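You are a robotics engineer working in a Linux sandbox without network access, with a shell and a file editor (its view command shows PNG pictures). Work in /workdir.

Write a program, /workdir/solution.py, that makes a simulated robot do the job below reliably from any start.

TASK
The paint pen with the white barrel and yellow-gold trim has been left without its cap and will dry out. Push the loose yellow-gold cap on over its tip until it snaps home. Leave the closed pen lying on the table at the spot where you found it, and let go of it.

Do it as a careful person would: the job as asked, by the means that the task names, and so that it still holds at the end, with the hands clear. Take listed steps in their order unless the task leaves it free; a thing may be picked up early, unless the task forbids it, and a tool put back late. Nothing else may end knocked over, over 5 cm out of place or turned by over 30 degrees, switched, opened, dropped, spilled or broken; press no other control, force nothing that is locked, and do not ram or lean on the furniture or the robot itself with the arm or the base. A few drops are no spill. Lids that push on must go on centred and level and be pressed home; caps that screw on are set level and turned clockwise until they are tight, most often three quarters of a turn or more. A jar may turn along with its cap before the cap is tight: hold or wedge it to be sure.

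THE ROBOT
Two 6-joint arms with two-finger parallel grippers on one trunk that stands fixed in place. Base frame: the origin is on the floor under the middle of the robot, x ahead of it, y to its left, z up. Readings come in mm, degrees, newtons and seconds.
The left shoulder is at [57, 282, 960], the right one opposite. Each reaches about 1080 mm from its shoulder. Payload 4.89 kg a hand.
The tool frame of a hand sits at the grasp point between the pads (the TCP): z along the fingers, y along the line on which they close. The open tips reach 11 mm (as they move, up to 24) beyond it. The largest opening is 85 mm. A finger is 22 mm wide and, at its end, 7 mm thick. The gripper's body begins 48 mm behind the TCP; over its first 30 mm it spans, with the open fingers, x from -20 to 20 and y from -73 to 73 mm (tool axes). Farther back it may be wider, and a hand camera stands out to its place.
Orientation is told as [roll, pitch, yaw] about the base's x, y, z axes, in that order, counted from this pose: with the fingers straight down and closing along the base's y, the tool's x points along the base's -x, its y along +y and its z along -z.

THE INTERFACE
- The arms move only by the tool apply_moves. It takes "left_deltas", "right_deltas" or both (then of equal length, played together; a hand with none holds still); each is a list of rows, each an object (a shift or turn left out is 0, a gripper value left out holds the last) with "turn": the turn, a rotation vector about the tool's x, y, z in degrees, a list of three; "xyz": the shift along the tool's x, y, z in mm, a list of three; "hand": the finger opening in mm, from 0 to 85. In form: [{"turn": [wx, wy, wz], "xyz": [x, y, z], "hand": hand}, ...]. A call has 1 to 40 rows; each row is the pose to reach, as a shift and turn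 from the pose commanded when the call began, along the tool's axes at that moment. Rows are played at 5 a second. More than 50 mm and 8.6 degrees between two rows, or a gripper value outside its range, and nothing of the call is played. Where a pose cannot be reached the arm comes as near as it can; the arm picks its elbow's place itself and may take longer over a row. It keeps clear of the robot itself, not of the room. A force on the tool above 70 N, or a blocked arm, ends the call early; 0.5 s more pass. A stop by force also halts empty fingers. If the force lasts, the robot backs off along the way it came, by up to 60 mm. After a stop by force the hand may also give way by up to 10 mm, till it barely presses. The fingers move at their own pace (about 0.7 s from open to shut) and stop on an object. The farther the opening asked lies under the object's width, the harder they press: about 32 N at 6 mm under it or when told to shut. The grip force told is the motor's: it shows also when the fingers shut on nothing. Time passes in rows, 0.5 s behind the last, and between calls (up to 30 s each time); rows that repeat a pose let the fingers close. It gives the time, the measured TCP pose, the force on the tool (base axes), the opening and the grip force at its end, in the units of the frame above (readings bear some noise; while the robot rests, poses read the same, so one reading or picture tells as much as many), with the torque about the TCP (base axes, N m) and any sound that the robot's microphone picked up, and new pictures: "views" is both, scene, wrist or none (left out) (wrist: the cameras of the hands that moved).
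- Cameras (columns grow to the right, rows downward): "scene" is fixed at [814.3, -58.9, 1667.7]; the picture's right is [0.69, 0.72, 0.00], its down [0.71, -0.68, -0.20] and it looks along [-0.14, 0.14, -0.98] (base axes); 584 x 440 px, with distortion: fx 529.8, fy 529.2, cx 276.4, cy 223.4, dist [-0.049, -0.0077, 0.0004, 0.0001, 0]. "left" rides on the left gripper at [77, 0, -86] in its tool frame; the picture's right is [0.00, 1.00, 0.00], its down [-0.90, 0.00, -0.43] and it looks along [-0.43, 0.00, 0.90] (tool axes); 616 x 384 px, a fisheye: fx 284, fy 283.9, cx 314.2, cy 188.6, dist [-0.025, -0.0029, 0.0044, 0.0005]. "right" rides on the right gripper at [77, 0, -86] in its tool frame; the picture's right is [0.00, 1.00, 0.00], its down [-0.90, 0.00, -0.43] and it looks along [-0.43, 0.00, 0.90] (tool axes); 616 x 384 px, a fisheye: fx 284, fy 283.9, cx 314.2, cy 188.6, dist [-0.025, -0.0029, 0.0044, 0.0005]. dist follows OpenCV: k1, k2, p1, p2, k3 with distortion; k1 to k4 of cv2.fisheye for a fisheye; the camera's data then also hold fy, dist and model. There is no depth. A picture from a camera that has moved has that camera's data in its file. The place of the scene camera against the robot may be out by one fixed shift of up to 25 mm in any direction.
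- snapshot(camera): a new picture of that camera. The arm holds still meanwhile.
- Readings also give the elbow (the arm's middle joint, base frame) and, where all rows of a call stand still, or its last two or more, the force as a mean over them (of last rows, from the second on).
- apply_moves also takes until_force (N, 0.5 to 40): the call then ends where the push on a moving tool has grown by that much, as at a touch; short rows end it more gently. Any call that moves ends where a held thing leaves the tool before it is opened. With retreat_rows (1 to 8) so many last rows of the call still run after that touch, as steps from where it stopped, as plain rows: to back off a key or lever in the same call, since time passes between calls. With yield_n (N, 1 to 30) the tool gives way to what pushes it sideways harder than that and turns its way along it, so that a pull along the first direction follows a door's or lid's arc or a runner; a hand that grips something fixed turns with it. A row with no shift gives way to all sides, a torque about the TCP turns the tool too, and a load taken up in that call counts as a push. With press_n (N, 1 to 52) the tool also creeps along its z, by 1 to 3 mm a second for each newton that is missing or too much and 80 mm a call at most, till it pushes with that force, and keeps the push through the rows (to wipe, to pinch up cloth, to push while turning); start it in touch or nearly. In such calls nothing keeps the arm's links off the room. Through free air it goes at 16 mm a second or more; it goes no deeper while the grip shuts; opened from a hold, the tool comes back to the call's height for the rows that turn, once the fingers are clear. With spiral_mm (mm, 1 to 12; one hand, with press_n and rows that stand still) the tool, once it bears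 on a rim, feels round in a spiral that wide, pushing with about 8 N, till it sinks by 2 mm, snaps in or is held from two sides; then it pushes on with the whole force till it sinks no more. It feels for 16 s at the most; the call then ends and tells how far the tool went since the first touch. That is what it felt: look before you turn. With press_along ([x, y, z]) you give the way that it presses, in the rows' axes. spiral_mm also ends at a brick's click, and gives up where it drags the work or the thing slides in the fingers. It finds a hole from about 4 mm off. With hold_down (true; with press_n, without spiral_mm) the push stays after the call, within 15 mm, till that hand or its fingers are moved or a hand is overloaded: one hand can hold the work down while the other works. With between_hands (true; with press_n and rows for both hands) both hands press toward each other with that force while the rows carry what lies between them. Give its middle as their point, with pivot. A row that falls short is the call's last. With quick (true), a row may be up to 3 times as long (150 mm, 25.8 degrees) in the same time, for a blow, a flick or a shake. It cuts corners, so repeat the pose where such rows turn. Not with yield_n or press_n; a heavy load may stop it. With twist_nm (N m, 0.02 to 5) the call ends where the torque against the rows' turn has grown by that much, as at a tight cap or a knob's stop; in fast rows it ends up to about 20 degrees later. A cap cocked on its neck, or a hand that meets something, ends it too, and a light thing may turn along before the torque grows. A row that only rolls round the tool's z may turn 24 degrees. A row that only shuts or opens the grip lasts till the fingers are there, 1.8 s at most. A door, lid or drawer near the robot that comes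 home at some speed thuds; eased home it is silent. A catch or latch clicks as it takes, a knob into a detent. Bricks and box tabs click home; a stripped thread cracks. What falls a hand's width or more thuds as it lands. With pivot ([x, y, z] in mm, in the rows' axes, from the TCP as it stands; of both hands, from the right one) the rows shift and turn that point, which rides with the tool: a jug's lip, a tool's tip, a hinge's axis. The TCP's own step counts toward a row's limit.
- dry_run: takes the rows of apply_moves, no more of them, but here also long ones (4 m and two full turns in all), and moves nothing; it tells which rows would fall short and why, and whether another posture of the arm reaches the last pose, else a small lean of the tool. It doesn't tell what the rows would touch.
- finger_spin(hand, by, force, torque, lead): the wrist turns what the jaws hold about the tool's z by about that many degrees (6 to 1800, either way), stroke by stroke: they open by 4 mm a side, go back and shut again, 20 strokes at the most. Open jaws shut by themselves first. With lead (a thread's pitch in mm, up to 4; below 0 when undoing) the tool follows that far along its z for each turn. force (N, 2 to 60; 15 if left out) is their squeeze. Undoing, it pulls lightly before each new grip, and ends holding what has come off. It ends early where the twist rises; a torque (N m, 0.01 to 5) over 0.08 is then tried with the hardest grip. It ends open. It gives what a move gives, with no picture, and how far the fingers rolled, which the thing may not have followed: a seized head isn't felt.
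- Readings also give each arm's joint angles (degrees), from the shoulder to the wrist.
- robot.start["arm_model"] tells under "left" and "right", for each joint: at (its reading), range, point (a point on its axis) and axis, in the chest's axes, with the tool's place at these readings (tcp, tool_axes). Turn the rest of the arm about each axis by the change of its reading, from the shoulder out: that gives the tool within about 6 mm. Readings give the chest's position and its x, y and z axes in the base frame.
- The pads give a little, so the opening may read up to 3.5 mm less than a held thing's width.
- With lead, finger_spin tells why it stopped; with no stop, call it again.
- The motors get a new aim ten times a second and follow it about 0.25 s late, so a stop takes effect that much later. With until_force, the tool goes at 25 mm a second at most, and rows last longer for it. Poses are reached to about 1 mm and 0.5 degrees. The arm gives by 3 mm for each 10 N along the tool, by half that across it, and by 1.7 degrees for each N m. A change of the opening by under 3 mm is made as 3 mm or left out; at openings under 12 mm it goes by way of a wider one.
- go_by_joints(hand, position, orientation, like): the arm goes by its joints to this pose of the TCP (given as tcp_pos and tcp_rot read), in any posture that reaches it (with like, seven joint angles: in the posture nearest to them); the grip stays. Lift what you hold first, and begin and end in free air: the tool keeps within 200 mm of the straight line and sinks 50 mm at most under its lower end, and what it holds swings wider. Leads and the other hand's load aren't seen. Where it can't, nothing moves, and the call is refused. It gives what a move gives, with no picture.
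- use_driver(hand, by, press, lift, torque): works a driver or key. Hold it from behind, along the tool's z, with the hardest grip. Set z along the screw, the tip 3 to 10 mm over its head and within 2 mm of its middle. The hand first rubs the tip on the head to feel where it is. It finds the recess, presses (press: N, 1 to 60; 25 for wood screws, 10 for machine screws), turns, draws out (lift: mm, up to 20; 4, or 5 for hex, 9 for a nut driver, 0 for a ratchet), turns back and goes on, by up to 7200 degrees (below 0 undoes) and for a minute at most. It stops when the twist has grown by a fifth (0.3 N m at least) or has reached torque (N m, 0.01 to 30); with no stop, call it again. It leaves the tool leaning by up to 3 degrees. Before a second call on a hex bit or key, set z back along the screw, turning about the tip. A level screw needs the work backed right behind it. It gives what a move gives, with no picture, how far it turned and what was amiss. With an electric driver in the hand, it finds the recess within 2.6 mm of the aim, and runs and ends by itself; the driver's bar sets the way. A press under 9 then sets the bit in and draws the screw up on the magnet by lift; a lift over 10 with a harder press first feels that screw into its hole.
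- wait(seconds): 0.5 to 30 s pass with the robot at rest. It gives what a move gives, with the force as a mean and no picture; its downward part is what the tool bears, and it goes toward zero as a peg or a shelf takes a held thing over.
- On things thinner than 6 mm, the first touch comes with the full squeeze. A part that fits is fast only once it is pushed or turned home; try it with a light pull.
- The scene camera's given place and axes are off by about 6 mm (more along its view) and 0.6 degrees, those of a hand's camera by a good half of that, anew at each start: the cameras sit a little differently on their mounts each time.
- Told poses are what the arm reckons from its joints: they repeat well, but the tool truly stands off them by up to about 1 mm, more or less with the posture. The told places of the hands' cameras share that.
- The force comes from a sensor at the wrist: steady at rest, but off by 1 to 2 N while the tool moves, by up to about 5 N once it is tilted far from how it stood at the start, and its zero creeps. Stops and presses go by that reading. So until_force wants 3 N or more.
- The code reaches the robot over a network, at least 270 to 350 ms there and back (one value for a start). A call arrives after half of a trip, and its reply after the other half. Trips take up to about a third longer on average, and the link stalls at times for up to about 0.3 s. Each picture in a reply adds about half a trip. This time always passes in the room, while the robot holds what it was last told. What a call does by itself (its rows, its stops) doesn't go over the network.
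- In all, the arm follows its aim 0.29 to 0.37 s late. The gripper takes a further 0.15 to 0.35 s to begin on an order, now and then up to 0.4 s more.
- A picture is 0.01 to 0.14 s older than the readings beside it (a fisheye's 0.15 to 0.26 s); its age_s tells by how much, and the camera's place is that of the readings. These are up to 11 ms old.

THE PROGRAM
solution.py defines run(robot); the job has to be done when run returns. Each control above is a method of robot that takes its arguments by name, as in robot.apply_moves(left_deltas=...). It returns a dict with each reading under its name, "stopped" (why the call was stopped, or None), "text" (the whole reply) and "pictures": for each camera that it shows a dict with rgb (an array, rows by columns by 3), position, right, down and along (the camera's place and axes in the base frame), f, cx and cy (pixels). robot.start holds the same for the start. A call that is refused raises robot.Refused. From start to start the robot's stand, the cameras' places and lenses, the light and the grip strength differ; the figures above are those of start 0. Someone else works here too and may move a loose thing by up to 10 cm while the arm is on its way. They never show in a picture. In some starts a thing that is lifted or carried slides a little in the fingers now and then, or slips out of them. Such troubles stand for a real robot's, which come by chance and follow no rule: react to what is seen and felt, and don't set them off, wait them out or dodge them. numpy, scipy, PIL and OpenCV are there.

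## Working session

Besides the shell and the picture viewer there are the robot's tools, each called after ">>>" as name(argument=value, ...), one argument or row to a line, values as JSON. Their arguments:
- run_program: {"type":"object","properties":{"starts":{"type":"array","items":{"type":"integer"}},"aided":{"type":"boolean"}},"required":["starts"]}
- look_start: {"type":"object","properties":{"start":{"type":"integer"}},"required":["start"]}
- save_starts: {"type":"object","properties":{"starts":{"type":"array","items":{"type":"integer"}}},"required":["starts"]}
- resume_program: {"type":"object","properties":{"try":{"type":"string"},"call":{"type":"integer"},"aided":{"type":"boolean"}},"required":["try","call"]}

Start 0 reads:
time_s: 0.0
left_tcp_pos: [589.9, 275.1, 996.5]
left_tcp_rot: [0.0, -0.1, 0.0]
left_wrist_force: [0.0, 0.0, 0.0]
left_ft_torque: [0.0, 0.0, 0.0]
left_finger_gap: 85.3
left_grip_force: 0.1
left_joint angles: [1.1, 9.0, 0.0, 102.1, 111.2, 90.0, 1.2]
left_elbow: [127.0, 411.9, 1379.9]
right_tcp_pos: [634.4, -292.9, 1052.3]
right_tcp_rot: [0.0, 0.0, 0.0]
right_wrist_force: [0.0, 0.0, 0.0]
right_ft_torque: [0.0, 0.0, 0.0]
right_finger_gap: 85.3
right_grip_force: 0.1
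right_joint angles: [-0.7, 12.1, 0.0, 89.8, 102.0, 90.0, -0.7]
right_elbow: [149.1, -414.0, 1375.0]
chest position: [-0.1, 0.1, 959.9]
chest axes: [[1.0, -0.0002, 0.0], [0.0002, 1.0, 0.0], [0.0, 0.0, 1.0]]
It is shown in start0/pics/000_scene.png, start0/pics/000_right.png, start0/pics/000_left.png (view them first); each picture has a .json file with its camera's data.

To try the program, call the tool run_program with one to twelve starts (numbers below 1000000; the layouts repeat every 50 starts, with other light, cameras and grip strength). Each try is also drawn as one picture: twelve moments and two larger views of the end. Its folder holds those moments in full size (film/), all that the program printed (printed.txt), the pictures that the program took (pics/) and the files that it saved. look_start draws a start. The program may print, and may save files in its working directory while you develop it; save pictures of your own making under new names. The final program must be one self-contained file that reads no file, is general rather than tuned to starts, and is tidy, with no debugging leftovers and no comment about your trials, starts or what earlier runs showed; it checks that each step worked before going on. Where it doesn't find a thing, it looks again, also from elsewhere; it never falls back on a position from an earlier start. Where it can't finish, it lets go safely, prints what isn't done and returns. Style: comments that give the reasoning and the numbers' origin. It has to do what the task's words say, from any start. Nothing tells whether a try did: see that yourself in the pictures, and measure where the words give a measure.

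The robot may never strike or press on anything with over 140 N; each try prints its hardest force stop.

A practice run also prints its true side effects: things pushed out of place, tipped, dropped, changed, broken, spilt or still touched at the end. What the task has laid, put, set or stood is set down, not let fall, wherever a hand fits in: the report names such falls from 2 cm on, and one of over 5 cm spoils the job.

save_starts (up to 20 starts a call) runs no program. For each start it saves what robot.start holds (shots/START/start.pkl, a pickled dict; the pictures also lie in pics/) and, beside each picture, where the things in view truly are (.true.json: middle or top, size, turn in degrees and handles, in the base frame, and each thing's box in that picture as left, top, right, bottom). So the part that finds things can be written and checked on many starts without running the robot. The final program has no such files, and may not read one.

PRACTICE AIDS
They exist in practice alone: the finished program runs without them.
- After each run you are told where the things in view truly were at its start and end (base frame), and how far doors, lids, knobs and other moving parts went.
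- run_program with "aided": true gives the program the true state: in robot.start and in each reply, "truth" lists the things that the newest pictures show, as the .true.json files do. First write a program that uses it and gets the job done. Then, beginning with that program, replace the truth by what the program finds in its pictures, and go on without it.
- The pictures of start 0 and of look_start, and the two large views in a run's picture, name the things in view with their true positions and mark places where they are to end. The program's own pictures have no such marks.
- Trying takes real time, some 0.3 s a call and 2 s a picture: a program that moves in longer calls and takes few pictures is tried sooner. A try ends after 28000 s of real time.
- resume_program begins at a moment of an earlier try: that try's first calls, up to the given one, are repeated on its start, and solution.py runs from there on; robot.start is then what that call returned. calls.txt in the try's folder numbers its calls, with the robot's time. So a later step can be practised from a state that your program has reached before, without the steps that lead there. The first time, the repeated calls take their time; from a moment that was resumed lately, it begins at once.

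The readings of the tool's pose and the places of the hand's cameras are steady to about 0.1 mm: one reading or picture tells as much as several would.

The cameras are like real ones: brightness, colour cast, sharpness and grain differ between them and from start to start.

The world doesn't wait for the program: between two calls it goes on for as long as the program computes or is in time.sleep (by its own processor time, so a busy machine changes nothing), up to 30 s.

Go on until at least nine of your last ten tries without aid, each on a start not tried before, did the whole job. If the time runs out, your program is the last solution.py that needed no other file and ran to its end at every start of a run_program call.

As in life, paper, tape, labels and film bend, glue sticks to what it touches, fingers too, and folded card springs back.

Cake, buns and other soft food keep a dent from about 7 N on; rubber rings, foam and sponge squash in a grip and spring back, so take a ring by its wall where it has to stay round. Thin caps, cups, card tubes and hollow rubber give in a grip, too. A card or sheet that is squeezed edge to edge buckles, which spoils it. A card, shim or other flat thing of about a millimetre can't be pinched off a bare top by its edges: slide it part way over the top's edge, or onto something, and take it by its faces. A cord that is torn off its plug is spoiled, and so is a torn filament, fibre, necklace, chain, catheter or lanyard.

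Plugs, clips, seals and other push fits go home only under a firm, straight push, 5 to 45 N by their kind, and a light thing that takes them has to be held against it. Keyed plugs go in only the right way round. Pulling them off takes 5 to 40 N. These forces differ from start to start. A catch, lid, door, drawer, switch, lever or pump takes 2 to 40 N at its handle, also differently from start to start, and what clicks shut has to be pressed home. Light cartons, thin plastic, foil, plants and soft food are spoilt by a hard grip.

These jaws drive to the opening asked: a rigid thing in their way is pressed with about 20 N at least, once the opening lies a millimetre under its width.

```bash
cd /workdir; ls -laR . | head -50; cat start0/pics/*.json; nproc; free -g; python3 -V; pip list 2>/dev/null | head -50
```

```text
.:
total 16
drwxr-xr-x  4 agent agent 4096 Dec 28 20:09 .
drwxr-xr-x 22 root  root  4096 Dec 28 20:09 ..
drwxr-xr-x  2 agent agent 4096 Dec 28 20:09 pics
drwxr-xr-x  3 agent agent 4096 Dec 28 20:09 start0

./pics:
total 8
drwxr-xr-x 2 agent agent 4096 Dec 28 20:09 .
drwxr-xr-x 4 agent agent 4096 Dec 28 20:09 ..

./start0:
total 12
drwxr-xr-x 3 agent agent 4096 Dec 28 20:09 .
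drwxr-xr-x 4 agent agent 4096 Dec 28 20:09 ..
drwxr-xr-x 2 agent agent 4096 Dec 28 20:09 pics

./start0/pics:
total 1008
drwxr-xr-x 2 agent agent   4096 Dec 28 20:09 .
drwxr-xr-x 3 agent agent   4096 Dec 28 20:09 ..
-rw-r--r-- 1 agent agent    271 Jan  1  1970 000_left.json
-rw-r--r-- 1 agent agent 309620 Jan  1  1970 000_left.png
-rw-r--r-- 1 agent agent    271 Jan  1  1970 000_right.json
-rw-r--r-- 1 agent agent 313417 Jan  1  1970 000_right.png
-rw-r--r-- 1 agent agent    273 Jan  1  1970 000_scene.json
-rw-r--r-- 1 agent agent 383063 Jan  1  1970 000_scene.png
{"position": [513.4, 275.2, 1082.5], "right": [-0.0005, 1.0, -0.0029], "down": [0.9019, 0.0017, 0.4319], "along": [0.4319, -0.0024, -0.9019], "f": 284.0, "cx": 314.2, "cy": 188.6, "fy": 283.9, "dist": [-0.025, -0.0029, 0.0044, 0.0005], "model": "fisheye", "age_s": 0.213}{"position": [557.8, -292.5, 1137.9], "right": [-0.0005, 1.0, -0.0033], "down": [0.9025, 0.002, 0.4307], "along": [0.4307, -0.0028, -0.9025], "f": 284.0, "cx": 314.2, "cy": 188.6, "fy": 283.9, "dist": [-0.025, -0.0029, 0.0044, 0.0005], "model": "fisheye", "age_s": 0.176}{"position": [814.3, -58.9, 1667.7], "right": [0.6943, 0.7197, 0.0], "down": [0.7051, -0.6802, -0.2005], "along": [-0.1443, 0.1392, -0.9797], "f": 529.8, "cx": 276.4, "cy": 223.4, "fy": 529.2, "dist": [-0.049, -0.0077, 0.0004, 0.0001, 0], "model": "radial", "age_s": 0.113}2
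               total        used        free      shared  buff/cache   available
Mem:               3           0           3           0           0           3
Swap:              0           0           0
Python 3.13.15
```

View /workdir/start0/pics/000_scene.png

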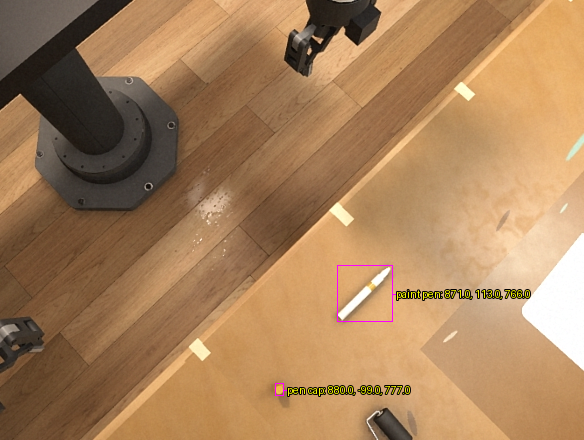

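View /workdir/start0/pics/000_right.png

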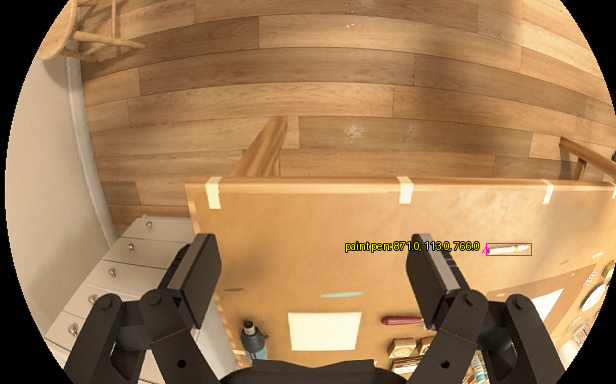

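View /workdir/start0/pics/000_left.png

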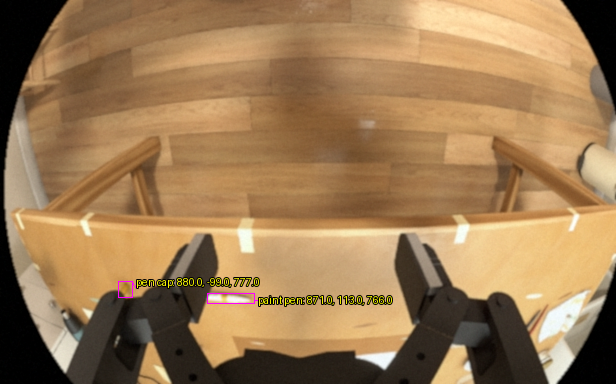

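>>> save_starts(
  starts=[0,1,2,3,4,5,6,7,8,9,10,11,12,13,14,15,16,17,18,19],
)

```text
shots/0: start.pkl, pics/000_scene.true.json, pics/000_right.true.json, pics/000_left.true.json
shots/1: start.pkl, pics/000_scene.true.json, pics/000_right.true.json, pics/000_left.true.json
shots/2: start.pkl, pics/000_scene.true.json, pics/000_right.true.json, pics/000_left.true.json
shots/3: start.pkl, pics/000_scene.true.json, pics/000_right.true.json, pics/000_left.true.json
shots/4: start.pkl, pics/000_scene.true.json, pics/000_right.true.json, pics/000_left.true.json
shots/5: start.pkl, pics/000_scene.true.json, pics/000_right.true.json, pics/000_left.true.json
shots/6: start.pkl, pics/000_scene.true.json, pics/000_right.true.json, pics/000_left.true.json
shots/7: start.pkl, pics/000_scene.true.json, pics/000_right.true.json, pics/000_left.true.json
shots/8: start.pkl, pics/000_scene.true.json, pics/000_right.true.json, pics/000_left.true.json
shots/9: start.pkl, pics/000_scene.true.json, pics/000_right.true.json, pics/000_left.true.json
shots/10: start.pkl, pics/000_scene.true.json, pics/000_right.true.json, pics/000_left.true.json
shots/11: start.pkl, pics/000_scene.true.json, pics/000_right.true.json, pics/000_left.true.json
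shots/12: start.pkl, pics/000_scene.true.json, pics/000_right.true.json, pics/000_left.true.json
shots/13: start.pkl, pics/000_scene.true.json, pics/000_right.true.json, pics/000_left.true.json
shots/14: start.pkl, pics/000_scene.true.json, pics/000_right.true.json, pics/000_left.true.json
shots/15: start.pkl, pics/000_scene.true.json, pics/000_right.true.json, pics/000_left.true.json
shots/16: start.pkl, pics/000_scene.true.json, pics/000_right.true.json, pics/000_left.true.json
shots/17: start.pkl, pics/000_scene.true.json, pics/000_right.true.json, pics/000_left.true.json
shots/18: start.pkl, pics/000_scene.true.json, pics/000_right.true.json, pics/000_left.true.json
shots/19: start.pkl, pics/000_scene.true.json, pics/000_right.true.json, pics/000_left.true.json
```

```bash
cd /workdir; ls shots/0 shots/0/pics; cat shots/0/pics/*.true.json; python3 -c "
import pickle
d=pickle.load(open('shots/0/start.pkl','rb'))
for k,v in d.items():
    if k=='pictures':
        for c,p in v.items(): print(c,{a:(b if a!='rgb' else b.shape) for a,b in p.items()})
    else: print(k,repr(v))
"; python3 -c "import cv2,scipy,numpy;print(cv2.__version__,scipy.__version__,numpy.__version__)"; python3 -c "import matplotlib; print('mpl')"; python3 -c "import torch"; python3 -c "import sklearn"
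```

```text
shots/0:
pics
start.pkl

shots/0/pics:
000_left.json
000_left.png
000_left.true.json
000_right.json
000_right.png
000_right.true.json
000_scene.json
000_scene.png
000_scene.true.json
{"time_s": 0.0, "things": [{"name": "paint pen", "centre": [871.0, 113.0, 766.0], "size": [13.0, 13.0, 126.0], "yaw": -1.0, "tilt": 90, "foot_top_z": [759.0, 774.0], "box": [207, 293, 254, 303]}, {"name": "pen cap", "centre": [880.0, -99.0, 777.0], "size": [16.0, 14.0, 35.0], "yaw": -90.0, "tilt": 0, "foot_top_z": [760.0, 795.0], "box": [118, 281, 132, 297]}]}{"time_s": 0.0, "things": [{"name": "paint pen", "centre": [871.0, 113.0, 766.0], "size": [13.0, 13.0, 126.0], "yaw": -1.0, "tilt": 90, "foot_top_z": [759.0, 774.0], "box": [486, 243, 531, 255]}, {"name": "pen cap", "centre": [880.0, -99.0, 777.0], "size": [16.0, 14.0, 35.0], "yaw": -90.0, "tilt": 0, "foot_top_z": [760.0, 795.0]}]}{"time_s": 0.0, "things": [{"name": "paint pen", "centre": [871.0, 113.0, 766.0], "size": [13.0, 13.0, 126.0], "yaw": -1.0, "tilt": 90, "foot_top_z": [759.0, 774.0], "box": [337, 265, 392, 321]}, {"name": "pen cap", "centre": [880.0, -99.0, 777.0], "size": [16.0, 14.0, 35.0], "yaw": -90.0, "tilt": 0, "foot_top_z": [760.0, 795.0], "box": [275, 383, 283, 395]}]}stopped None
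text 'time_s: 0.0\nleft_tcp_pos: [589.9, 275.1, 996.5]\nleft_tcp_rot: [0.0, -0.1, 0.0]\nleft_wrist_force: [0.0, 0.0, 0.0]\nleft_ft_torque: [0.0, 0.0, 0.0]\nleft_finger_gap: 85.3\nleft_grip_force: 0.1\nleft_joint angles: [1.1, 9.0, 0.0, 102.1, 111.2, 90.0, 1.2]\nleft_elbow: [127.0, 411.9, 1379.9]\nright_tcp_pos: [634.4, -292.9, 1052.3]\nright_tcp_rot: [0.0, 0.0, 0.0]\nright_wrist_force: [0.0, 0.0, 0.0]\nright_ft_torque: [0.0, 0.0, 0.0]\nright_finger_gap: 85.3\nright_grip_force: 0.1\nright_joint angles: [-0.7, 12.1, 0.0, 89.8, 102.0, 90.0, -0.7]\nright_elbow: [149.1, -414.0, 1375.0]\nchest position: [-0.1, 0.1, 959.9]\nchest axes: [[1.0, -0.0002, 0.0], [0.0002, 1.0, 0.0], [0.0, 0.0, 1.0]]'
time_s 0.0
left_tcp_pos [589.9, 275.1, 996.5]
left_tcp_rot [0.0, -0.1, 0.0]
left_wrist_force [0.0, 0.0, 0.0]
left_ft_torque [0.0, 0.0, 0.0]
left_finger_gap 85.3
left_grip_force 0.1
left_joint angles [1.1, 9.0, 0.0, 102.1, 111.2, 90.0, 1.2]
left_elbow [127.0, 411.9, 1379.9]
right_tcp_pos [634.4, -292.9, 1052.3]
right_tcp_rot [0.0, 0.0, 0.0]
right_wrist_force [0.0, 0.0, 0.0]
right_ft_torque [0.0, 0.0, 0.0]
right_finger_gap 85.3
right_grip_force 0.1
right_joint angles [-0.7, 12.1, 0.0, 89.8, 102.0, 90.0, -0.7]
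right_elbow [149.1, -414.0, 1375.0]
chest position [-0.1, 0.1, 959.9]
chest axes [[1.0, -0.0002, 0.0], [0.0002, 1.0, 0.0], [0.0, 0.0, 1.0]]
scene {'position': array([ 814.3,  -58.9, 1667.7]), 'right': array([0.6943, 0.7197, 0.    ]), 'down': array([ 0.7051, -0.6802, -0.2005]), 'along': array([-0.1443,  0.1392, -0.9797]), 'f': 529.8, 'cx': 276.4, 'cy': 223.4, 'fy': 529.2, 'dist': array([-0.049 , -0.0077,  0.0004,  0.0001,  0.    ]), 'model': 'radial', 'age_s': 0.113, 'rgb': (440, 584, 3)}
right {'position': array([ 557.8, -292.5, 1137.9]), 'right': array([-5.0e-04,  1.0e+00, -3.3e-03]), 'down': array([0.9025, 0.002 , 0.4307]), 'along': array([ 0.4307, -0.0028, -0.9025]), 'f': 284.0, 'cx': 314.2, 'cy': 188.6, 'fy': 283.9, 'dist': array([-0.025 , -0.0029,  0.0044,  0.0005]), 'model': 'fisheye', 'age_s': 0.176, 'rgb': (384, 616, 3)}
left {'position': array([ 513.4,  275.2, 1082.5]), 'right': array([-5.0e-04,  1.0e+00, -2.9e-03]), 'down': array([0.9019, 0.0017, 0.4319]), 'along': array([ 0.4319, -0.0024, -0.9019]), 'f': 284.0, 'cx': 314.2, 'cy': 188.6, 'fy': 283.9, 'dist': array([-0.025 , -0.0029,  0.0044,  0.0005]), 'model': 'fisheye', 'age_s': 0.213, 'rgb': (384, 616, 3)}
arm_model {'left': {'at': [1.12, 9.03, 0.0, 102.1, 111.21, 89.97, 1.15], 'range': [[-170.0, 170.0], [-95.0, 112.0], [0.0, 0.0], [2.0, 164.0], [-66.0, 273.0], [-170.0, 170.0], [-175.0, 175.0]], 'point': [[60.0, 420.0, 0.0], [57.3, 282.0, 0.0], [57.3, 282.0, 0.0], [126.5, 411.7, 419.7], [492.1, 404.5, 278.5], [489.6, 277.5, 278.5], [589.8, 275.5, 178.6]], 'axis': [[0.0, 0.0, -1.0], [0.0196, 0.9998, 0.0], [0.0, 0.0, 0.0], [0.0196, 0.9998, 0.0], [-0.0196, -0.9998, 0.0], [0.9998, -0.0196, 0.0015], [-0.0015, 0.0006, 1.0]], 'slides': [False, False, False, False, False, False, False], 'tcp': [590.0, 275.4, 36.6],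 'tool_axes': [[-1.0, -0.0005, -0.0015], [-0.0005, 1.0, -0.0006], [0.0015, -0.0006, -1.0]]}, 'right': {'at': [-0.66, 12.15, 0.0, 89.81, 101.97, 90.05, -0.68], 'range': [[-170.0, 170.0], [-95.0, 112.0], [0.0, 0.0], [2.0, 164.0], [-66.0, 273.0], [-170.0, 170.0], [-175.0, 175.0]], 'point': [[60.0, -420.0, 0.0], [61.6, -282.0, 0.0], [61.6, -282.0, 0.0], [149.5, -414.0, 415.5], [533.0, -418.4, 334.3], [534.4, -291.4, 334.3], [634.5, -292.7, 234.3]], 'axis': [[0.0, 0.0, 1.0], [0.0115, 0.9999, 0.0], [0.0, 0.0, 0.0], [0.0115, 0.9999, 0.0], [-0.0115, -0.9999, 0.0], [-0.9999, 0.0115, -0.0003], [0.0003, -0.0008, -1.0]], 'slides': [False, False, False, False, False, False, False], 'tcp': [634.5, -292.8, 92.2], 'tool_axes': [[-1.0, -0.0003, -0.0003], [-0.0003, 1.0, -0.0008], [0.0003, -0.0008, -1.0]]}}
4.12.0 1.16.1 2.3.5Traceback (most recent call last):
  File "<string>", line 1, in <module>
    import matplotlib; print('mpl')
    ^^^^^^^^^^^^^^^^^
ModuleNotFoundError: No module named 'matplotlib'
Traceback (most recent call last):
  File "<string>", line 1, in <module>
    import torch
ModuleNotFoundError: No module named 'torch'
Traceback (most recent call last):
  File "<string>", line 1, in <module>
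    import sklearn
ModuleNotFoundError: No module named 'sklearn'
```

>>> save_starts(
  starts=[20,21,22,23,24,25,26,27,28,29,30,31,32,33,34,35,36,37,38,39],
)

```text
shots/20: start.pkl, pics/000_scene.true.json, pics/000_right.true.json, pics/000_left.true.json
shots/21: start.pkl, pics/000_scene.true.json, pics/000_right.true.json, pics/000_left.true.json
shots/22: start.pkl, pics/000_scene.true.json, pics/000_right.true.json, pics/000_left.true.json
shots/23: start.pkl, pics/000_scene.true.json, pics/000_right.true.json, pics/000_left.true.json
shots/24: start.pkl, pics/000_scene.true.json, pics/000_right.true.json, pics/000_left.true.json
shots/25: start.pkl, pics/000_scene.true.json, pics/000_right.true.json, pics/000_left.true.json
shots/26: start.pkl, pics/000_scene.true.json, pics/000_right.true.json, pics/000_left.true.json
shots/27: start.pkl, pics/000_scene.true.json, pics/000_right.true.json, pics/000_left.true.json
shots/28: start.pkl, pics/000_scene.true.json, pics/000_right.true.json, pics/000_left.true.json
shots/29: start.pkl, pics/000_scene.true.json, pics/000_right.true.json, pics/000_left.true.json
shots/30: start.pkl, pics/000_scene.true.json, pics/000_right.true.json, pics/000_left.true.json
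shots/31: start.pkl, pics/000_scene.true.json, pics/000_right.true.json, pics/000_left.true.json
shots/32: start.pkl, pics/000_scene.true.json, pics/000_right.true.json, pics/000_left.true.json
shots/33: start.pkl, pics/000_scene.true.json, pics/000_right.true.json, pics/000_left.true.json
shots/34: start.pkl, pics/000_scene.true.json, pics/000_right.true.json, pics/000_left.true.json
shots/35: start.pkl, pics/000_scene.true.json, pics/000_right.true.json, pics/000_left.true.json
shots/36: start.pkl, pics/000_scene.true.json, pics/000_right.true.json, pics/000_left.true.json
shots/37: start.pkl, pics/000_scene.true.json, pics/000_right.true.json, pics/000_left.true.json
shots/38: start.pkl, pics/000_scene.true.json, pics/000_right.true.json, pics/000_left.true.json
shots/39: start.pkl, pics/000_scene.true.json, pics/000_right.true.json, pics/000_left.true.json
```

```bash
cd /workdir; cat > tab.py <<'E'
import json,pickle,glob,os
for s in sorted(int(x) for x in os.listdir('shots')):
    d=pickle.load(open(f'shots/{s}/start.pkl','rb'))
    t=json.load(open(f'shots/{s}/pics/000_scene.true.json'))
    print(s,d['left_tcp_pos'],d['right_tcp_pos'],d['chest position'],d['pictures']['scene']['position'],d['pictures']['scene']['rgb'].shape,d['pictures']['left']['rgb'].shape)
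    for x in t['things']: print('    ',x)
E
python3 tab.py
```

```text
0 [589.9, 275.1, 996.5] [634.4, -292.9, 1052.3] [-0.1, 0.1, 959.9] [ 814.3  -58.9 1667.7] (440, 584, 3) (384, 616, 3)
     {'name': 'paint pen', 'centre': [871.0, 113.0, 766.0], 'size': [13.0, 13.0, 126.0], 'yaw': -1.0, 'tilt': 90, 'foot_top_z': [759.0, 774.0], 'box': [337, 265, 392, 321]}
     {'name': 'pen cap', 'centre': [880.0, -99.0, 777.0], 'size': [16.0, 14.0, 35.0], 'yaw': -90.0, 'tilt': 0, 'foot_top_z': [760.0, 795.0], 'box': [275, 383, 283, 395]}
1 [603.6, 310.3, 1030.9] [586.4, -165.3, 1042.5] [-0.0, 0.0, 960.0] [ 948.7   38.9 1615.3] (440, 584, 3) (384, 616, 3)
     {'name': 'paint pen', 'centre': [871.0, 163.0, 766.0], 'size': [13.0, 13.0, 126.0], 'yaw': -1.0, 'tilt': 90, 'foot_top_z': [759.0, 774.0], 'box': [319, 349, 408, 360]}
     {'name': 'pen cap', 'centre': [880.0, -49.0, 777.0], 'size': [16.0, 14.0, 35.0], 'yaw': -90.0, 'tilt': 0, 'foot_top_z': [760.0, 795.0], 'box': [204, 360, 218, 373]}
2 [668.3, 229.3, 986.4] [570.5, -192.7, 1041.5] [-0.3, 0.0, 960.0] [ 994.9  -33.9 1627. ] (440, 584, 3) (384, 616, 3)
     {'name': 'paint pen', 'centre': [971.0, 113.0, 766.0], 'size': [13.0, 13.0, 126.0], 'yaw': -1.0, 'tilt': 90, 'foot_top_z': [759.0, 774.0], 'box': [330, 356, 411, 368]}
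3 [674.5, 240.4, 1049.9] [708.5, -321.7, 992.5] [-0.1, 0.1, 959.9] [ 894.7   29.5 1669.9] (440, 584, 3) (384, 616, 3)
     {'name': 'paint pen', 'centre': [921.0, 113.0, 766.0], 'size': [13.0, 13.0, 126.0], 'yaw': -1.0, 'tilt': 90, 'foot_top_z': [759.0, 774.0], 'box': [291, 312, 375, 330]}
     {'name': 'pen cap', 'centre': [930.0, -99.0, 777.0], 'size': [16.0, 14.0, 35.0], 'yaw': -90.0, 'tilt': 0, 'foot_top_z': [760.0, 795.0], 'box': [186, 345, 200, 356]}
4 [650.6, 176.3, 997.1] [563.4, -243.2, 1026.0] [-0.0, 0.1, 960.1] [ 921.7 -120.7 1615.9] (440, 584, 3) (384, 616, 3)
     {'name': 'paint pen', 'centre': [921.0, 63.0, 766.0], 'size': [13.0, 13.0, 126.0], 'yaw': -1.0, 'tilt': 90, 'foot_top_z': [759.0, 774.0], 'box': [356, 333, 444, 357]}
5 [664.0, 293.6, 1057.1] [651.6, -346.4, 1036.4] [-0.2, 0.2, 959.9] [1029.1   90.8 1642.3] (440, 584, 3) (384, 616, 3)
     {'name': 'paint pen', 'centre': [871.0, 113.0, 766.0], 'size': [13.0, 13.0, 126.0], 'yaw': -1.0, 'tilt': 90, 'foot_top_z': [759.0, 774.0], 'box': [277, 344, 354, 369]}
     {'name': 'pen cap', 'centre': [880.0, -99.0, 777.0], 'size': [16.0, 14.0, 35.0], 'yaw': -90.0, 'tilt': 0, 'foot_top_z': [760.0, 795.0], 'box': [181, 322, 193, 335]}
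6 [538.0, 313.4, 998.7] [693.6, -272.5, 1030.7] [-0.0, -0.0, 959.8] [ 456.8   -6.3 1651.2] (440, 584, 3) (384, 616, 3)
     {'name': 'paint pen', 'centre': [871.0, 163.0, 766.0], 'size': [13.0, 13.0, 126.0], 'yaw': -1.0, 'tilt': 90, 'foot_top_z': [759.0, 774.0], 'box': [195, 187, 260, 201]}
     {'name': 'pen cap', 'centre': [880.0, -49.0, 777.0], 'size': [16.0, 14.0, 35.0], 'yaw': -90.0, 'tilt': 0, 'foot_top_z': [760.0, 795.0], 'box': [334, 195, 344, 209]}
7 [603.4, 211.4, 1007.2] [715.2, -266.6, 986.1] [-0.0, 0.1, 959.8] [ 974.    69.2 1632.5] (440, 584, 3) (384, 616, 3)
     {'name': 'paint pen', 'centre': [971.0, 113.0, 766.0], 'size': [13.0, 13.0, 126.0], 'yaw': -1.0, 'tilt': 90, 'foot_top_z': [759.0, 774.0], 'box': [266, 351, 351, 372]}
     {'name': 'pen cap', 'centre': [980.0, -99.0, 777.0], 'size': [16.0, 14.0, 35.0], 'yaw': -90.0, 'tilt': 0, 'foot_top_z': [760.0, 795.0], 'box': [157, 339, 172, 350]}
8 [653.7, 330.0, 1066.4] [582.5, -255.0, 1005.8] [-0.0, 0.1, 960.0] [1175.2   56.6 1965.1] (440, 584, 3) (384, 616, 3)
     {'name': 'paint pen', 'centre': [921.0, 113.0, 766.0], 'size': [13.0, 13.0, 126.0], 'yaw': -1.0, 'tilt': 90, 'foot_top_z': [759.0, 774.0], 'box': [277, 324, 340, 332]}
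     {'name': 'pen cap', 'centre': [930.0, -99.0, 777.0], 'size': [16.0, 14.0, 35.0], 'yaw': -90.0, 'tilt': 0, 'foot_top_z': [760.0, 795.0], 'box': [197, 324, 207, 334]}
9 [510.8, 231.3, 1042.1] [658.3, -401.3, 985.3] [0.1, 0.0, 960.1] [ 844.4 -174.1 1729.5] (440, 584, 3) (384, 616, 3)
     {'name': 'paint pen', 'centre': [921.0, 63.0, 766.0], 'size': [13.0, 13.0, 126.0], 'yaw': -1.0, 'tilt': 90, 'foot_top_z': [759.0, 774.0], 'box': [347, 249, 373, 315]}
     {'name': 'pen cap', 'centre': [930.0, -149.0, 777.0], 'size': [16.0, 14.0, 35.0], 'yaw': -90.0, 'tilt': 0, 'foot_top_z': [760.0, 795.0], 'box': [324, 395, 335, 405]}
10 [534.8, 167.5, 1044.4] [609.3, -301.1, 996.8] [-0.2, -0.1, 960.0] [1095.8  -46.  1950.3] (440, 584, 3) (384, 616, 3)
     {'name': 'paint pen', 'centre': [871.0, 113.0, 766.0], 'size': [13.0, 13.0, 126.0], 'yaw': -1.0, 'tilt': 90, 'foot_top_z': [759.0, 774.0], 'box': [329, 318, 392, 326]}
     {'name': 'pen cap', 'centre': [880.0, -99.0, 777.0], 'size': [16.0, 14.0, 35.0], 'yaw': -90.0, 'tilt': 0, 'foot_top_z': [760.0, 795.0], 'box': [252, 317, 261, 328]}
11 [686.8, 404.1, 1070.4] [536.6, -160.8, 971.3] [0.0, 0.1, 960.0] [ 9.4080e+02 -4.0000e-01  1.6345e+03] (440, 584, 3) (384, 616, 3)
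     {'name': 'paint pen', 'centre': [871.0, 163.0, 766.0], 'size': [13.0, 13.0, 126.0], 'yaw': -1.0, 'tilt': 90, 'foot_top_z': [759.0, 774.0], 'box': [318, 312, 395, 343]}
     {'name': 'pen cap', 'centre': [880.0, -49.0, 777.0], 'size': [16.0, 14.0, 35.0], 'yaw': -90.0, 'tilt': 0, 'foot_top_z': [760.0, 795.0], 'box': [222, 375, 234, 385]}
12 [624.9, 249.6, 977.5] [699.6, -287.3, 988.4] [-0.1, 0.0, 960.0] [ 922.9   34.3 1661.9] (440, 584, 3) (384, 616, 3)
     {'name': 'paint pen', 'centre': [971.0, 113.0, 766.0], 'size': [13.0, 13.0, 126.0], 'yaw': -1.0, 'tilt': 90, 'foot_top_z': [759.0, 774.0], 'box': [287, 348, 360, 358]}
     {'name': 'pen cap', 'centre': [980.0, -99.0, 777.0], 'size': [16.0, 14.0, 35.0], 'yaw': -90.0, 'tilt': 0, 'foot_top_z': [760.0, 795.0], 'box': [194, 361, 206, 371]}
13 [649.3, 274.8, 1071.6] [705.8, -335.3, 978.8] [0.1, 0.1, 960.1] [ 799.    62.2 1707.5] (440, 584, 3) (384, 616, 3)
     {'name': 'paint pen', 'centre': [921.0, 113.0, 766.0], 'size': [13.0, 13.0, 126.0], 'yaw': -1.0, 'tilt': 90, 'foot_top_z': [759.0, 774.0], 'box': [186, 323, 201, 404]}
     {'name': 'pen cap', 'centre': [930.0, -99.0, 777.0], 'size': [16.0, 14.0, 35.0], 'yaw': -90.0, 'tilt': 0, 'foot_top_z': [760.0, 795.0], 'box': [192, 224, 203, 236]}
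14 [531.7, 177.4, 1057.1] [586.2, -359.4, 1014.9] [0.0, 0.1, 960.1] [ 834.6 -166.7 1695.3] (440, 584, 3) (384, 616, 3)
     {'name': 'paint pen', 'centre': [921.0, 63.0, 766.0], 'size': [13.0, 13.0, 126.0], 'yaw': -1.0, 'tilt': 90, 'foot_top_z': [759.0, 774.0], 'box': [376, 322, 439, 351]}
15 [703.4, 302.2, 982.0] [528.5, -186.9, 1041.7] [-0.1, 0.0, 959.9] [ 940.9  111.8 1628.5] (440, 584, 3) (384, 616, 3)
     {'name': 'paint pen', 'centre': [871.0, 113.0, 766.0], 'size': [13.0, 13.0, 126.0], 'yaw': -1.0, 'tilt': 90, 'foot_top_z': [759.0, 774.0], 'box': [246, 388, 333, 414]}
     {'name': 'pen cap', 'centre': [880.0, -99.0, 777.0], 'size': [16.0, 14.0, 35.0], 'yaw': -90.0, 'tilt': 0, 'foot_top_z': [760.0, 795.0], 'box': [136, 369, 152, 382]}
16 [605.4, 274.6, 1077.3] [538.0, -157.2, 1010.2] [0.1, -0.2, 960.1] [ 685.2  -11.3 1631.3] (440, 584, 3) (384, 616, 3)
     {'name': 'paint pen', 'centre': [871.0, 163.0, 766.0], 'size': [13.0, 13.0, 126.0], 'yaw': -1.0, 'tilt': 90, 'foot_top_z': [759.0, 774.0], 'box': [295, 102, 342, 175]}
     {'name': 'pen cap', 'centre': [880.0, -49.0, 777.0], 'size': [16.0, 14.0, 35.0], 'yaw': -90.0, 'tilt': 0, 'foot_top_z': [760.0, 795.0], 'box': [394, 249, 409, 262]}
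17 [511.5, 228.8, 1065.9] [674.8, -315.0, 1061.4] [0.0, 0.0, 960.0] [ 907.9 -162.1 1706.2] (440, 584, 3) (384, 616, 3)
     {'name': 'paint pen', 'centre': [971.0, 113.0, 766.0], 'size': [13.0, 13.0, 126.0], 'yaw': -1.0, 'tilt': 90, 'foot_top_z': [759.0, 774.0], 'box': [380, 318, 431, 357]}
18 [641.8, 286.3, 987.8] [576.4, -212.9, 980.2] [-0.0, -0.1, 959.9] [ 894.2   69.5 1643.6] (440, 584, 3) (384, 616, 3)
     {'name': 'paint pen', 'centre': [921.0, 113.0, 766.0], 'size': [13.0, 13.0, 126.0], 'yaw': -1.0, 'tilt': 90, 'foot_top_z': [759.0, 774.0], 'box': [260, 369, 348, 384]}
     {'name': 'pen cap', 'centre': [930.0, -99.0, 777.0], 'size': [16.0, 14.0, 35.0], 'yaw': -90.0, 'tilt': 0, 'foot_top_z': [760.0, 795.0], 'box': [146, 368, 161, 379]}
19 [541.5, 146.9, 1015.9] [674.8, -366.2, 1049.4] [0.2, -0.0, 960.0] [ 901.1 -150.3 1661.4] (440, 584, 3) (384, 616, 3)
     {'name': 'paint pen', 'centre': [921.0, 63.0, 766.0], 'size': [13.0, 13.0, 126.0], 'yaw': -1.0, 'tilt': 90, 'foot_top_z': [759.0, 774.0], 'box': [383, 356, 467, 371]}
     {'name': 'pen cap', 'centre': [930.0, -149.0, 777.0], 'size': [16.0, 14.0, 35.0], 'yaw': -90.0, 'tilt': 0, 'foot_top_z': [760.0, 795.0], 'box': [279, 379, 290, 390]}
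20 [656.7, 241.6, 988.8] [624.3, -306.6, 1081.0] [0.1, -0.0, 960.0] [ 972.9 -110.9 1648.6] (440, 584, 3) (384, 616, 3)
     {'name': 'paint pen', 'centre': [871.0, 113.0, 766.0], 'size': [13.0, 13.0, 126.0], 'yaw': -1.0, 'tilt': 90, 'foot_top_z': [759.0, 774.0], 'box': [374, 326, 454, 341]}
     {'name': 'pen cap', 'centre': [880.0, -99.0, 777.0], 'size': [16.0, 14.0, 35.0], 'yaw': -90.0, 'tilt': 0, 'foot_top_z': [760.0, 795.0], 'box': [274, 349, 285, 361]}
21 [544.0, 253.4, 1064.4] [726.7, -295.3, 989.8] [0.1, 0.1, 960.0] [ 814.1 -122.2 1684. ] (440, 584, 3) (384, 616, 3)
     {'name': 'paint pen', 'centre': [871.0, 163.0, 766.0], 'size': [13.0, 13.0, 126.0], 'yaw': -1.0, 'tilt': 90, 'foot_top_z': [759.0, 774.0], 'box': [362, 225, 393, 297]}
     {'name': 'pen cap', 'centre': [880.0, -49.0, 777.0], 'size': [16.0, 14.0, 35.0], 'yaw': -90.0, 'tilt': 0, 'foot_top_z': [760.0, 795.0], 'box': [334, 383, 346, 395]}
     {'name': 'canvas panel', 'centre': [1090.0, -220.0, 762.0], 'size': [150.0, 150.0, 4.0], 'yaw': -90.0, 'tilt': 0, 'foot_top_z': [760.0, 764.0]}
22 [518.7, 211.4, 1061.7] [568.7, -175.6, 1052.6] [0.3, -0.0, 960.0] [ 862.1    5.8 1668.6] (440, 584, 3) (384, 616, 3)
     {'name': 'paint pen', 'centre': [971.0, 113.0, 766.0], 'size': [13.0, 13.0, 126.0], 'yaw': -1.0, 'tilt': 90, 'foot_top_z': [759.0, 774.0], 'box': [293, 363, 358, 382]}
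23 [647.3, 308.5, 1006.1] [560.8, -293.1, 1014.5] [0.0, 0.1, 960.0] [1017.7   -3.4 1662. ] (440, 584, 3) (384, 616, 3)
     {'name': 'paint pen', 'centre': [921.0, 113.0, 766.0], 'size': [13.0, 13.0, 126.0], 'yaw': -1.0, 'tilt': 90, 'foot_top_z': [759.0, 774.0], 'box': [315, 363, 399, 373]}
24 [533.1, 173.1, 1019.9] [533.3, -313.2, 1059.4] [0.1, -0.0, 960.1] [ 767.6 -135.4 1684. ] (440, 584, 3) (384, 616, 3)
     {'name': 'paint pen', 'centre': [921.0, 63.0, 766.0], 'size': [13.0, 13.0, 126.0], 'yaw': -1.0, 'tilt': 90, 'foot_top_z': [759.0, 774.0], 'box': [366, 298, 425, 328]}
25 [610.2, 330.0, 1032.1] [619.6, -223.5, 1007.7] [-0.1, -0.1, 960.0] [ 961.   -62.3 1631.1] (440, 584, 3) (384, 616, 3)
     {'name': 'paint pen', 'centre': [871.0, 163.0, 766.0], 'size': [13.0, 13.0, 126.0], 'yaw': -1.0, 'tilt': 90, 'foot_top_z': [759.0, 774.0], 'box': [364, 336, 446, 363]}
     {'name': 'pen cap', 'centre': [880.0, -49.0, 777.0], 'size': [16.0, 14.0, 35.0], 'yaw': -90.0, 'tilt': 0, 'foot_top_z': [760.0, 795.0], 'box': [263, 389, 274, 401]}
26 [692.3, 379.5, 1058.2] [517.6, -214.5, 1069.1] [0.1, -0.1, 960.2] [ 815.9   53.9 1746.8] (440, 584, 3) (384, 616, 3)
     {'name': 'paint pen', 'centre': [971.0, 113.0, 766.0], 'size': [13.0, 13.0, 126.0], 'yaw': -1.0, 'tilt': 90, 'foot_top_z': [759.0, 774.0], 'box': [240, 363, 292, 398]}
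27 [630.6, 219.0, 1034.5] [550.5, -223.4, 1043.5] [0.2, -0.1, 959.9] [ 746.   -80.7 1656.9] (440, 584, 3) (384, 616, 3)
     {'name': 'paint pen', 'centre': [921.0, 113.0, 766.0], 'size': [13.0, 13.0, 126.0], 'yaw': -1.0, 'tilt': 90, 'foot_top_z': [759.0, 774.0], 'box': [405, 201, 432, 278]}
28 [540.5, 148.5, 1005.1] [593.3, -281.0, 1038.3] [0.1, 0.1, 960.1] [1000.9 -118.7 1599. ] (440, 584, 3) (384, 616, 3)
     {'name': 'paint pen', 'centre': [921.0, 63.0, 766.0], 'size': [13.0, 13.0, 126.0], 'yaw': -1.0, 'tilt': 90, 'foot_top_z': [759.0, 774.0], 'box': [354, 377, 445, 393]}
     {'name': 'pen cap', 'centre': [930.0, -149.0, 777.0], 'size': [16.0, 14.0, 35.0], 'yaw': -90.0, 'tilt': 0, 'foot_top_z': [760.0, 795.0], 'box': [240, 400, 253, 413]}
29 [541.6, 258.5, 1020.4] [533.4, -172.1, 1066.6] [-0.1, 0.0, 960.0] [ 900.3   59.9 1673.4] (440, 584, 3) (384, 616, 3)
     {'name': 'paint pen', 'centre': [971.0, 113.0, 766.0], 'size': [13.0, 13.0, 126.0], 'yaw': -1.0, 'tilt': 90, 'foot_top_z': [759.0, 774.0], 'box': [268, 368, 338, 377]}
30 [592.2, 198.1, 991.4] [534.5, -167.9, 1010.2] [-0.1, -0.1, 960.1] [ 906.3   15.7 1613.1] (440, 584, 3) (384, 616, 3)
     {'name': 'paint pen', 'centre': [921.0, 113.0, 766.0], 'size': [13.0, 13.0, 126.0], 'yaw': -1.0, 'tilt': 90, 'foot_top_z': [759.0, 774.0], 'box': [299, 376, 389, 387]}
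31 [542.6, 140.0, 1072.3] [556.3, -321.9, 1019.7] [0.0, -0.2, 960.1] [ 771.  -182.  1675.3] (440, 584, 3) (384, 616, 3)
     {'name': 'paint pen', 'centre': [921.0, 63.0, 766.0], 'size': [13.0, 13.0, 126.0], 'yaw': -1.0, 'tilt': 90, 'foot_top_z': [759.0, 774.0], 'box': [407, 245, 443, 309]}
32 [636.5, 251.0, 1012.7] [681.1, -307.7, 1052.5] [0.1, -0.0, 960.0] [ 963.5  -48.8 1669.9] (440, 584, 3) (384, 616, 3)
     {'name': 'paint pen', 'centre': [971.0, 113.0, 766.0], 'size': [13.0, 13.0, 126.0], 'yaw': -1.0, 'tilt': 90, 'foot_top_z': [759.0, 774.0], 'box': [337, 350, 413, 362]}
33 [587.5, 232.8, 1001.2] [654.2, -233.6, 1070.9] [0.0, 0.1, 959.9] [ 911.   -24.5 1629.5] (440, 584, 3) (384, 616, 3)
     {'name': 'paint pen', 'centre': [921.0, 113.0, 766.0], 'size': [13.0, 13.0, 126.0], 'yaw': -1.0, 'tilt': 90, 'foot_top_z': [759.0, 774.0], 'box': [328, 373, 414, 390]}
     {'name': 'pen cap', 'centre': [930.0, -99.0, 777.0], 'size': [16.0, 14.0, 35.0], 'yaw': -90.0, 'tilt': 0, 'foot_top_z': [760.0, 795.0], 'box': [221, 368, 233, 378]}
34 [590.0, 201.6, 1041.6] [622.6, -354.5, 981.7] [-0.1, -0.1, 960.0] [ 826.7  -15.6 1687.7] (440, 584, 3) (384, 616, 3)
     {'name': 'paint pen', 'centre': [921.0, 63.0, 766.0], 'size': [13.0, 13.0, 126.0], 'yaw': -1.0, 'tilt': 90, 'foot_top_z': [759.0, 774.0], 'box': [309, 276, 370, 311]}
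     {'name': 'pen cap', 'centre': [930.0, -149.0, 777.0], 'size': [16.0, 14.0, 35.0], 'yaw': -90.0, 'tilt': 0, 'foot_top_z': [760.0, 795.0], 'box': [234, 348, 245, 359]}
35 [652.9, 258.4, 1061.1] [695.6, -309.1, 1021.2] [0.1, -0.1, 960.0] [ 913.2  -31.5 1695. ] (440, 584, 3) (384, 616, 3)
     {'name': 'paint pen', 'centre': [971.0, 113.0, 766.0], 'size': [13.0, 13.0, 126.0], 'yaw': -1.0, 'tilt': 90, 'foot_top_z': [759.0, 774.0], 'box': [327, 330, 405, 340]}
     {'name': 'pen cap', 'centre': [980.0, -99.0, 777.0], 'size': [16.0, 14.0, 35.0], 'yaw': -90.0, 'tilt': 0, 'foot_top_z': [760.0, 795.0], 'box': [229, 340, 240, 351]}
36 [617.6, 226.6, 997.0] [574.8, -199.0, 1018.9] [0.2, -0.0, 960.0] [ 799.7   32.7 1637.6] (440, 584, 3) (384, 616, 3)
     {'name': 'paint pen', 'centre': [921.0, 113.0, 766.0], 'size': [13.0, 13.0, 126.0], 'yaw': -1.0, 'tilt': 90, 'foot_top_z': [759.0, 774.0], 'box': [191, 311, 212, 396]}
     {'name': 'pen cap', 'centre': [930.0, -99.0, 777.0], 'size': [16.0, 14.0, 35.0], 'yaw': -90.0, 'tilt': 0, 'foot_top_z': [760.0, 795.0], 'box': [163, 208, 176, 221]}
37 [625.9, 271.2, 1028.0] [602.5, -266.7, 1046.2] [0.1, 0.0, 960.1] [ 886.9  -57.9 1672.1] (440, 584, 3) (384, 616, 3)
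     {'name': 'paint pen', 'centre': [921.0, 63.0, 766.0], 'size': [13.0, 13.0, 126.0], 'yaw': -1.0, 'tilt': 90, 'foot_top_z': [759.0, 774.0], 'box': [307, 354, 376, 366]}
     {'name': 'pen cap', 'centre': [930.0, -149.0, 777.0], 'size': [16.0, 14.0, 35.0], 'yaw': -90.0, 'tilt': 0, 'foot_top_z': [760.0, 795.0], 'box': [220, 354, 230, 363]}
38 [624.1, 248.2, 980.8] [641.6, -283.8, 1067.9] [-0.1, 0.2, 960.0] [1109.8   17.5 1993.9] (440, 584, 3) (384, 616, 3)
     {'name': 'paint pen', 'centre': [971.0, 113.0, 766.0], 'size': [13.0, 13.0, 126.0], 'yaw': -1.0, 'tilt': 90, 'foot_top_z': [759.0, 774.0], 'box': [295, 331, 356, 342]}
39 [605.8, 249.8, 1064.1] [556.4, -275.9, 1041.6] [-0.0, 0.0, 960.0] [1141.4   35.6 1964.4] (440, 584, 3) (384, 616, 3)
     {'name': 'paint pen', 'centre': [921.0, 113.0, 766.0], 'size': [13.0, 13.0, 126.0], 'yaw': -1.0, 'tilt': 90, 'foot_top_z': [759.0, 774.0], 'box': [288, 329, 350, 340]}
```

```bash
cd /workdir; cat > mont.py <<'E'
import cv2,pickle,numpy as np,sys
def mont(ims,cols):
    h,w=ims[0].shape[:2]
    while len(ims)%cols: ims.append(np.zeros_like(ims[0]))
    return np.vstack([np.hstack(ims[i:i+cols]) for i in range(0,len(ims),cols)])
if __name__=='__main__':
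    cam=sys.argv[1]; ims=[]
    for s in sys.argv[2:]:
        d=pickle.load(open(f'shots/{s}/start.pkl','rb'))
        im=d['pictures'][cam]['rgb'][...,::-1].copy()
        cv2.putText(im,s,(5,25),0,0.8,(0,0,255),2); ims.append(im)
    cv2.imwrite('/tmp/m.png',mont(ims,3))
E
python3 mont.py scene 1 2 3 4 5 6 7 8 9; cp /tmp/m.png /tmp/m1.png; python3 mont.py scene 10 11 12 13 14 15 16 17 21;  cp /tmp/m.png /tmp/m2.png
```

```text
(no output)
```

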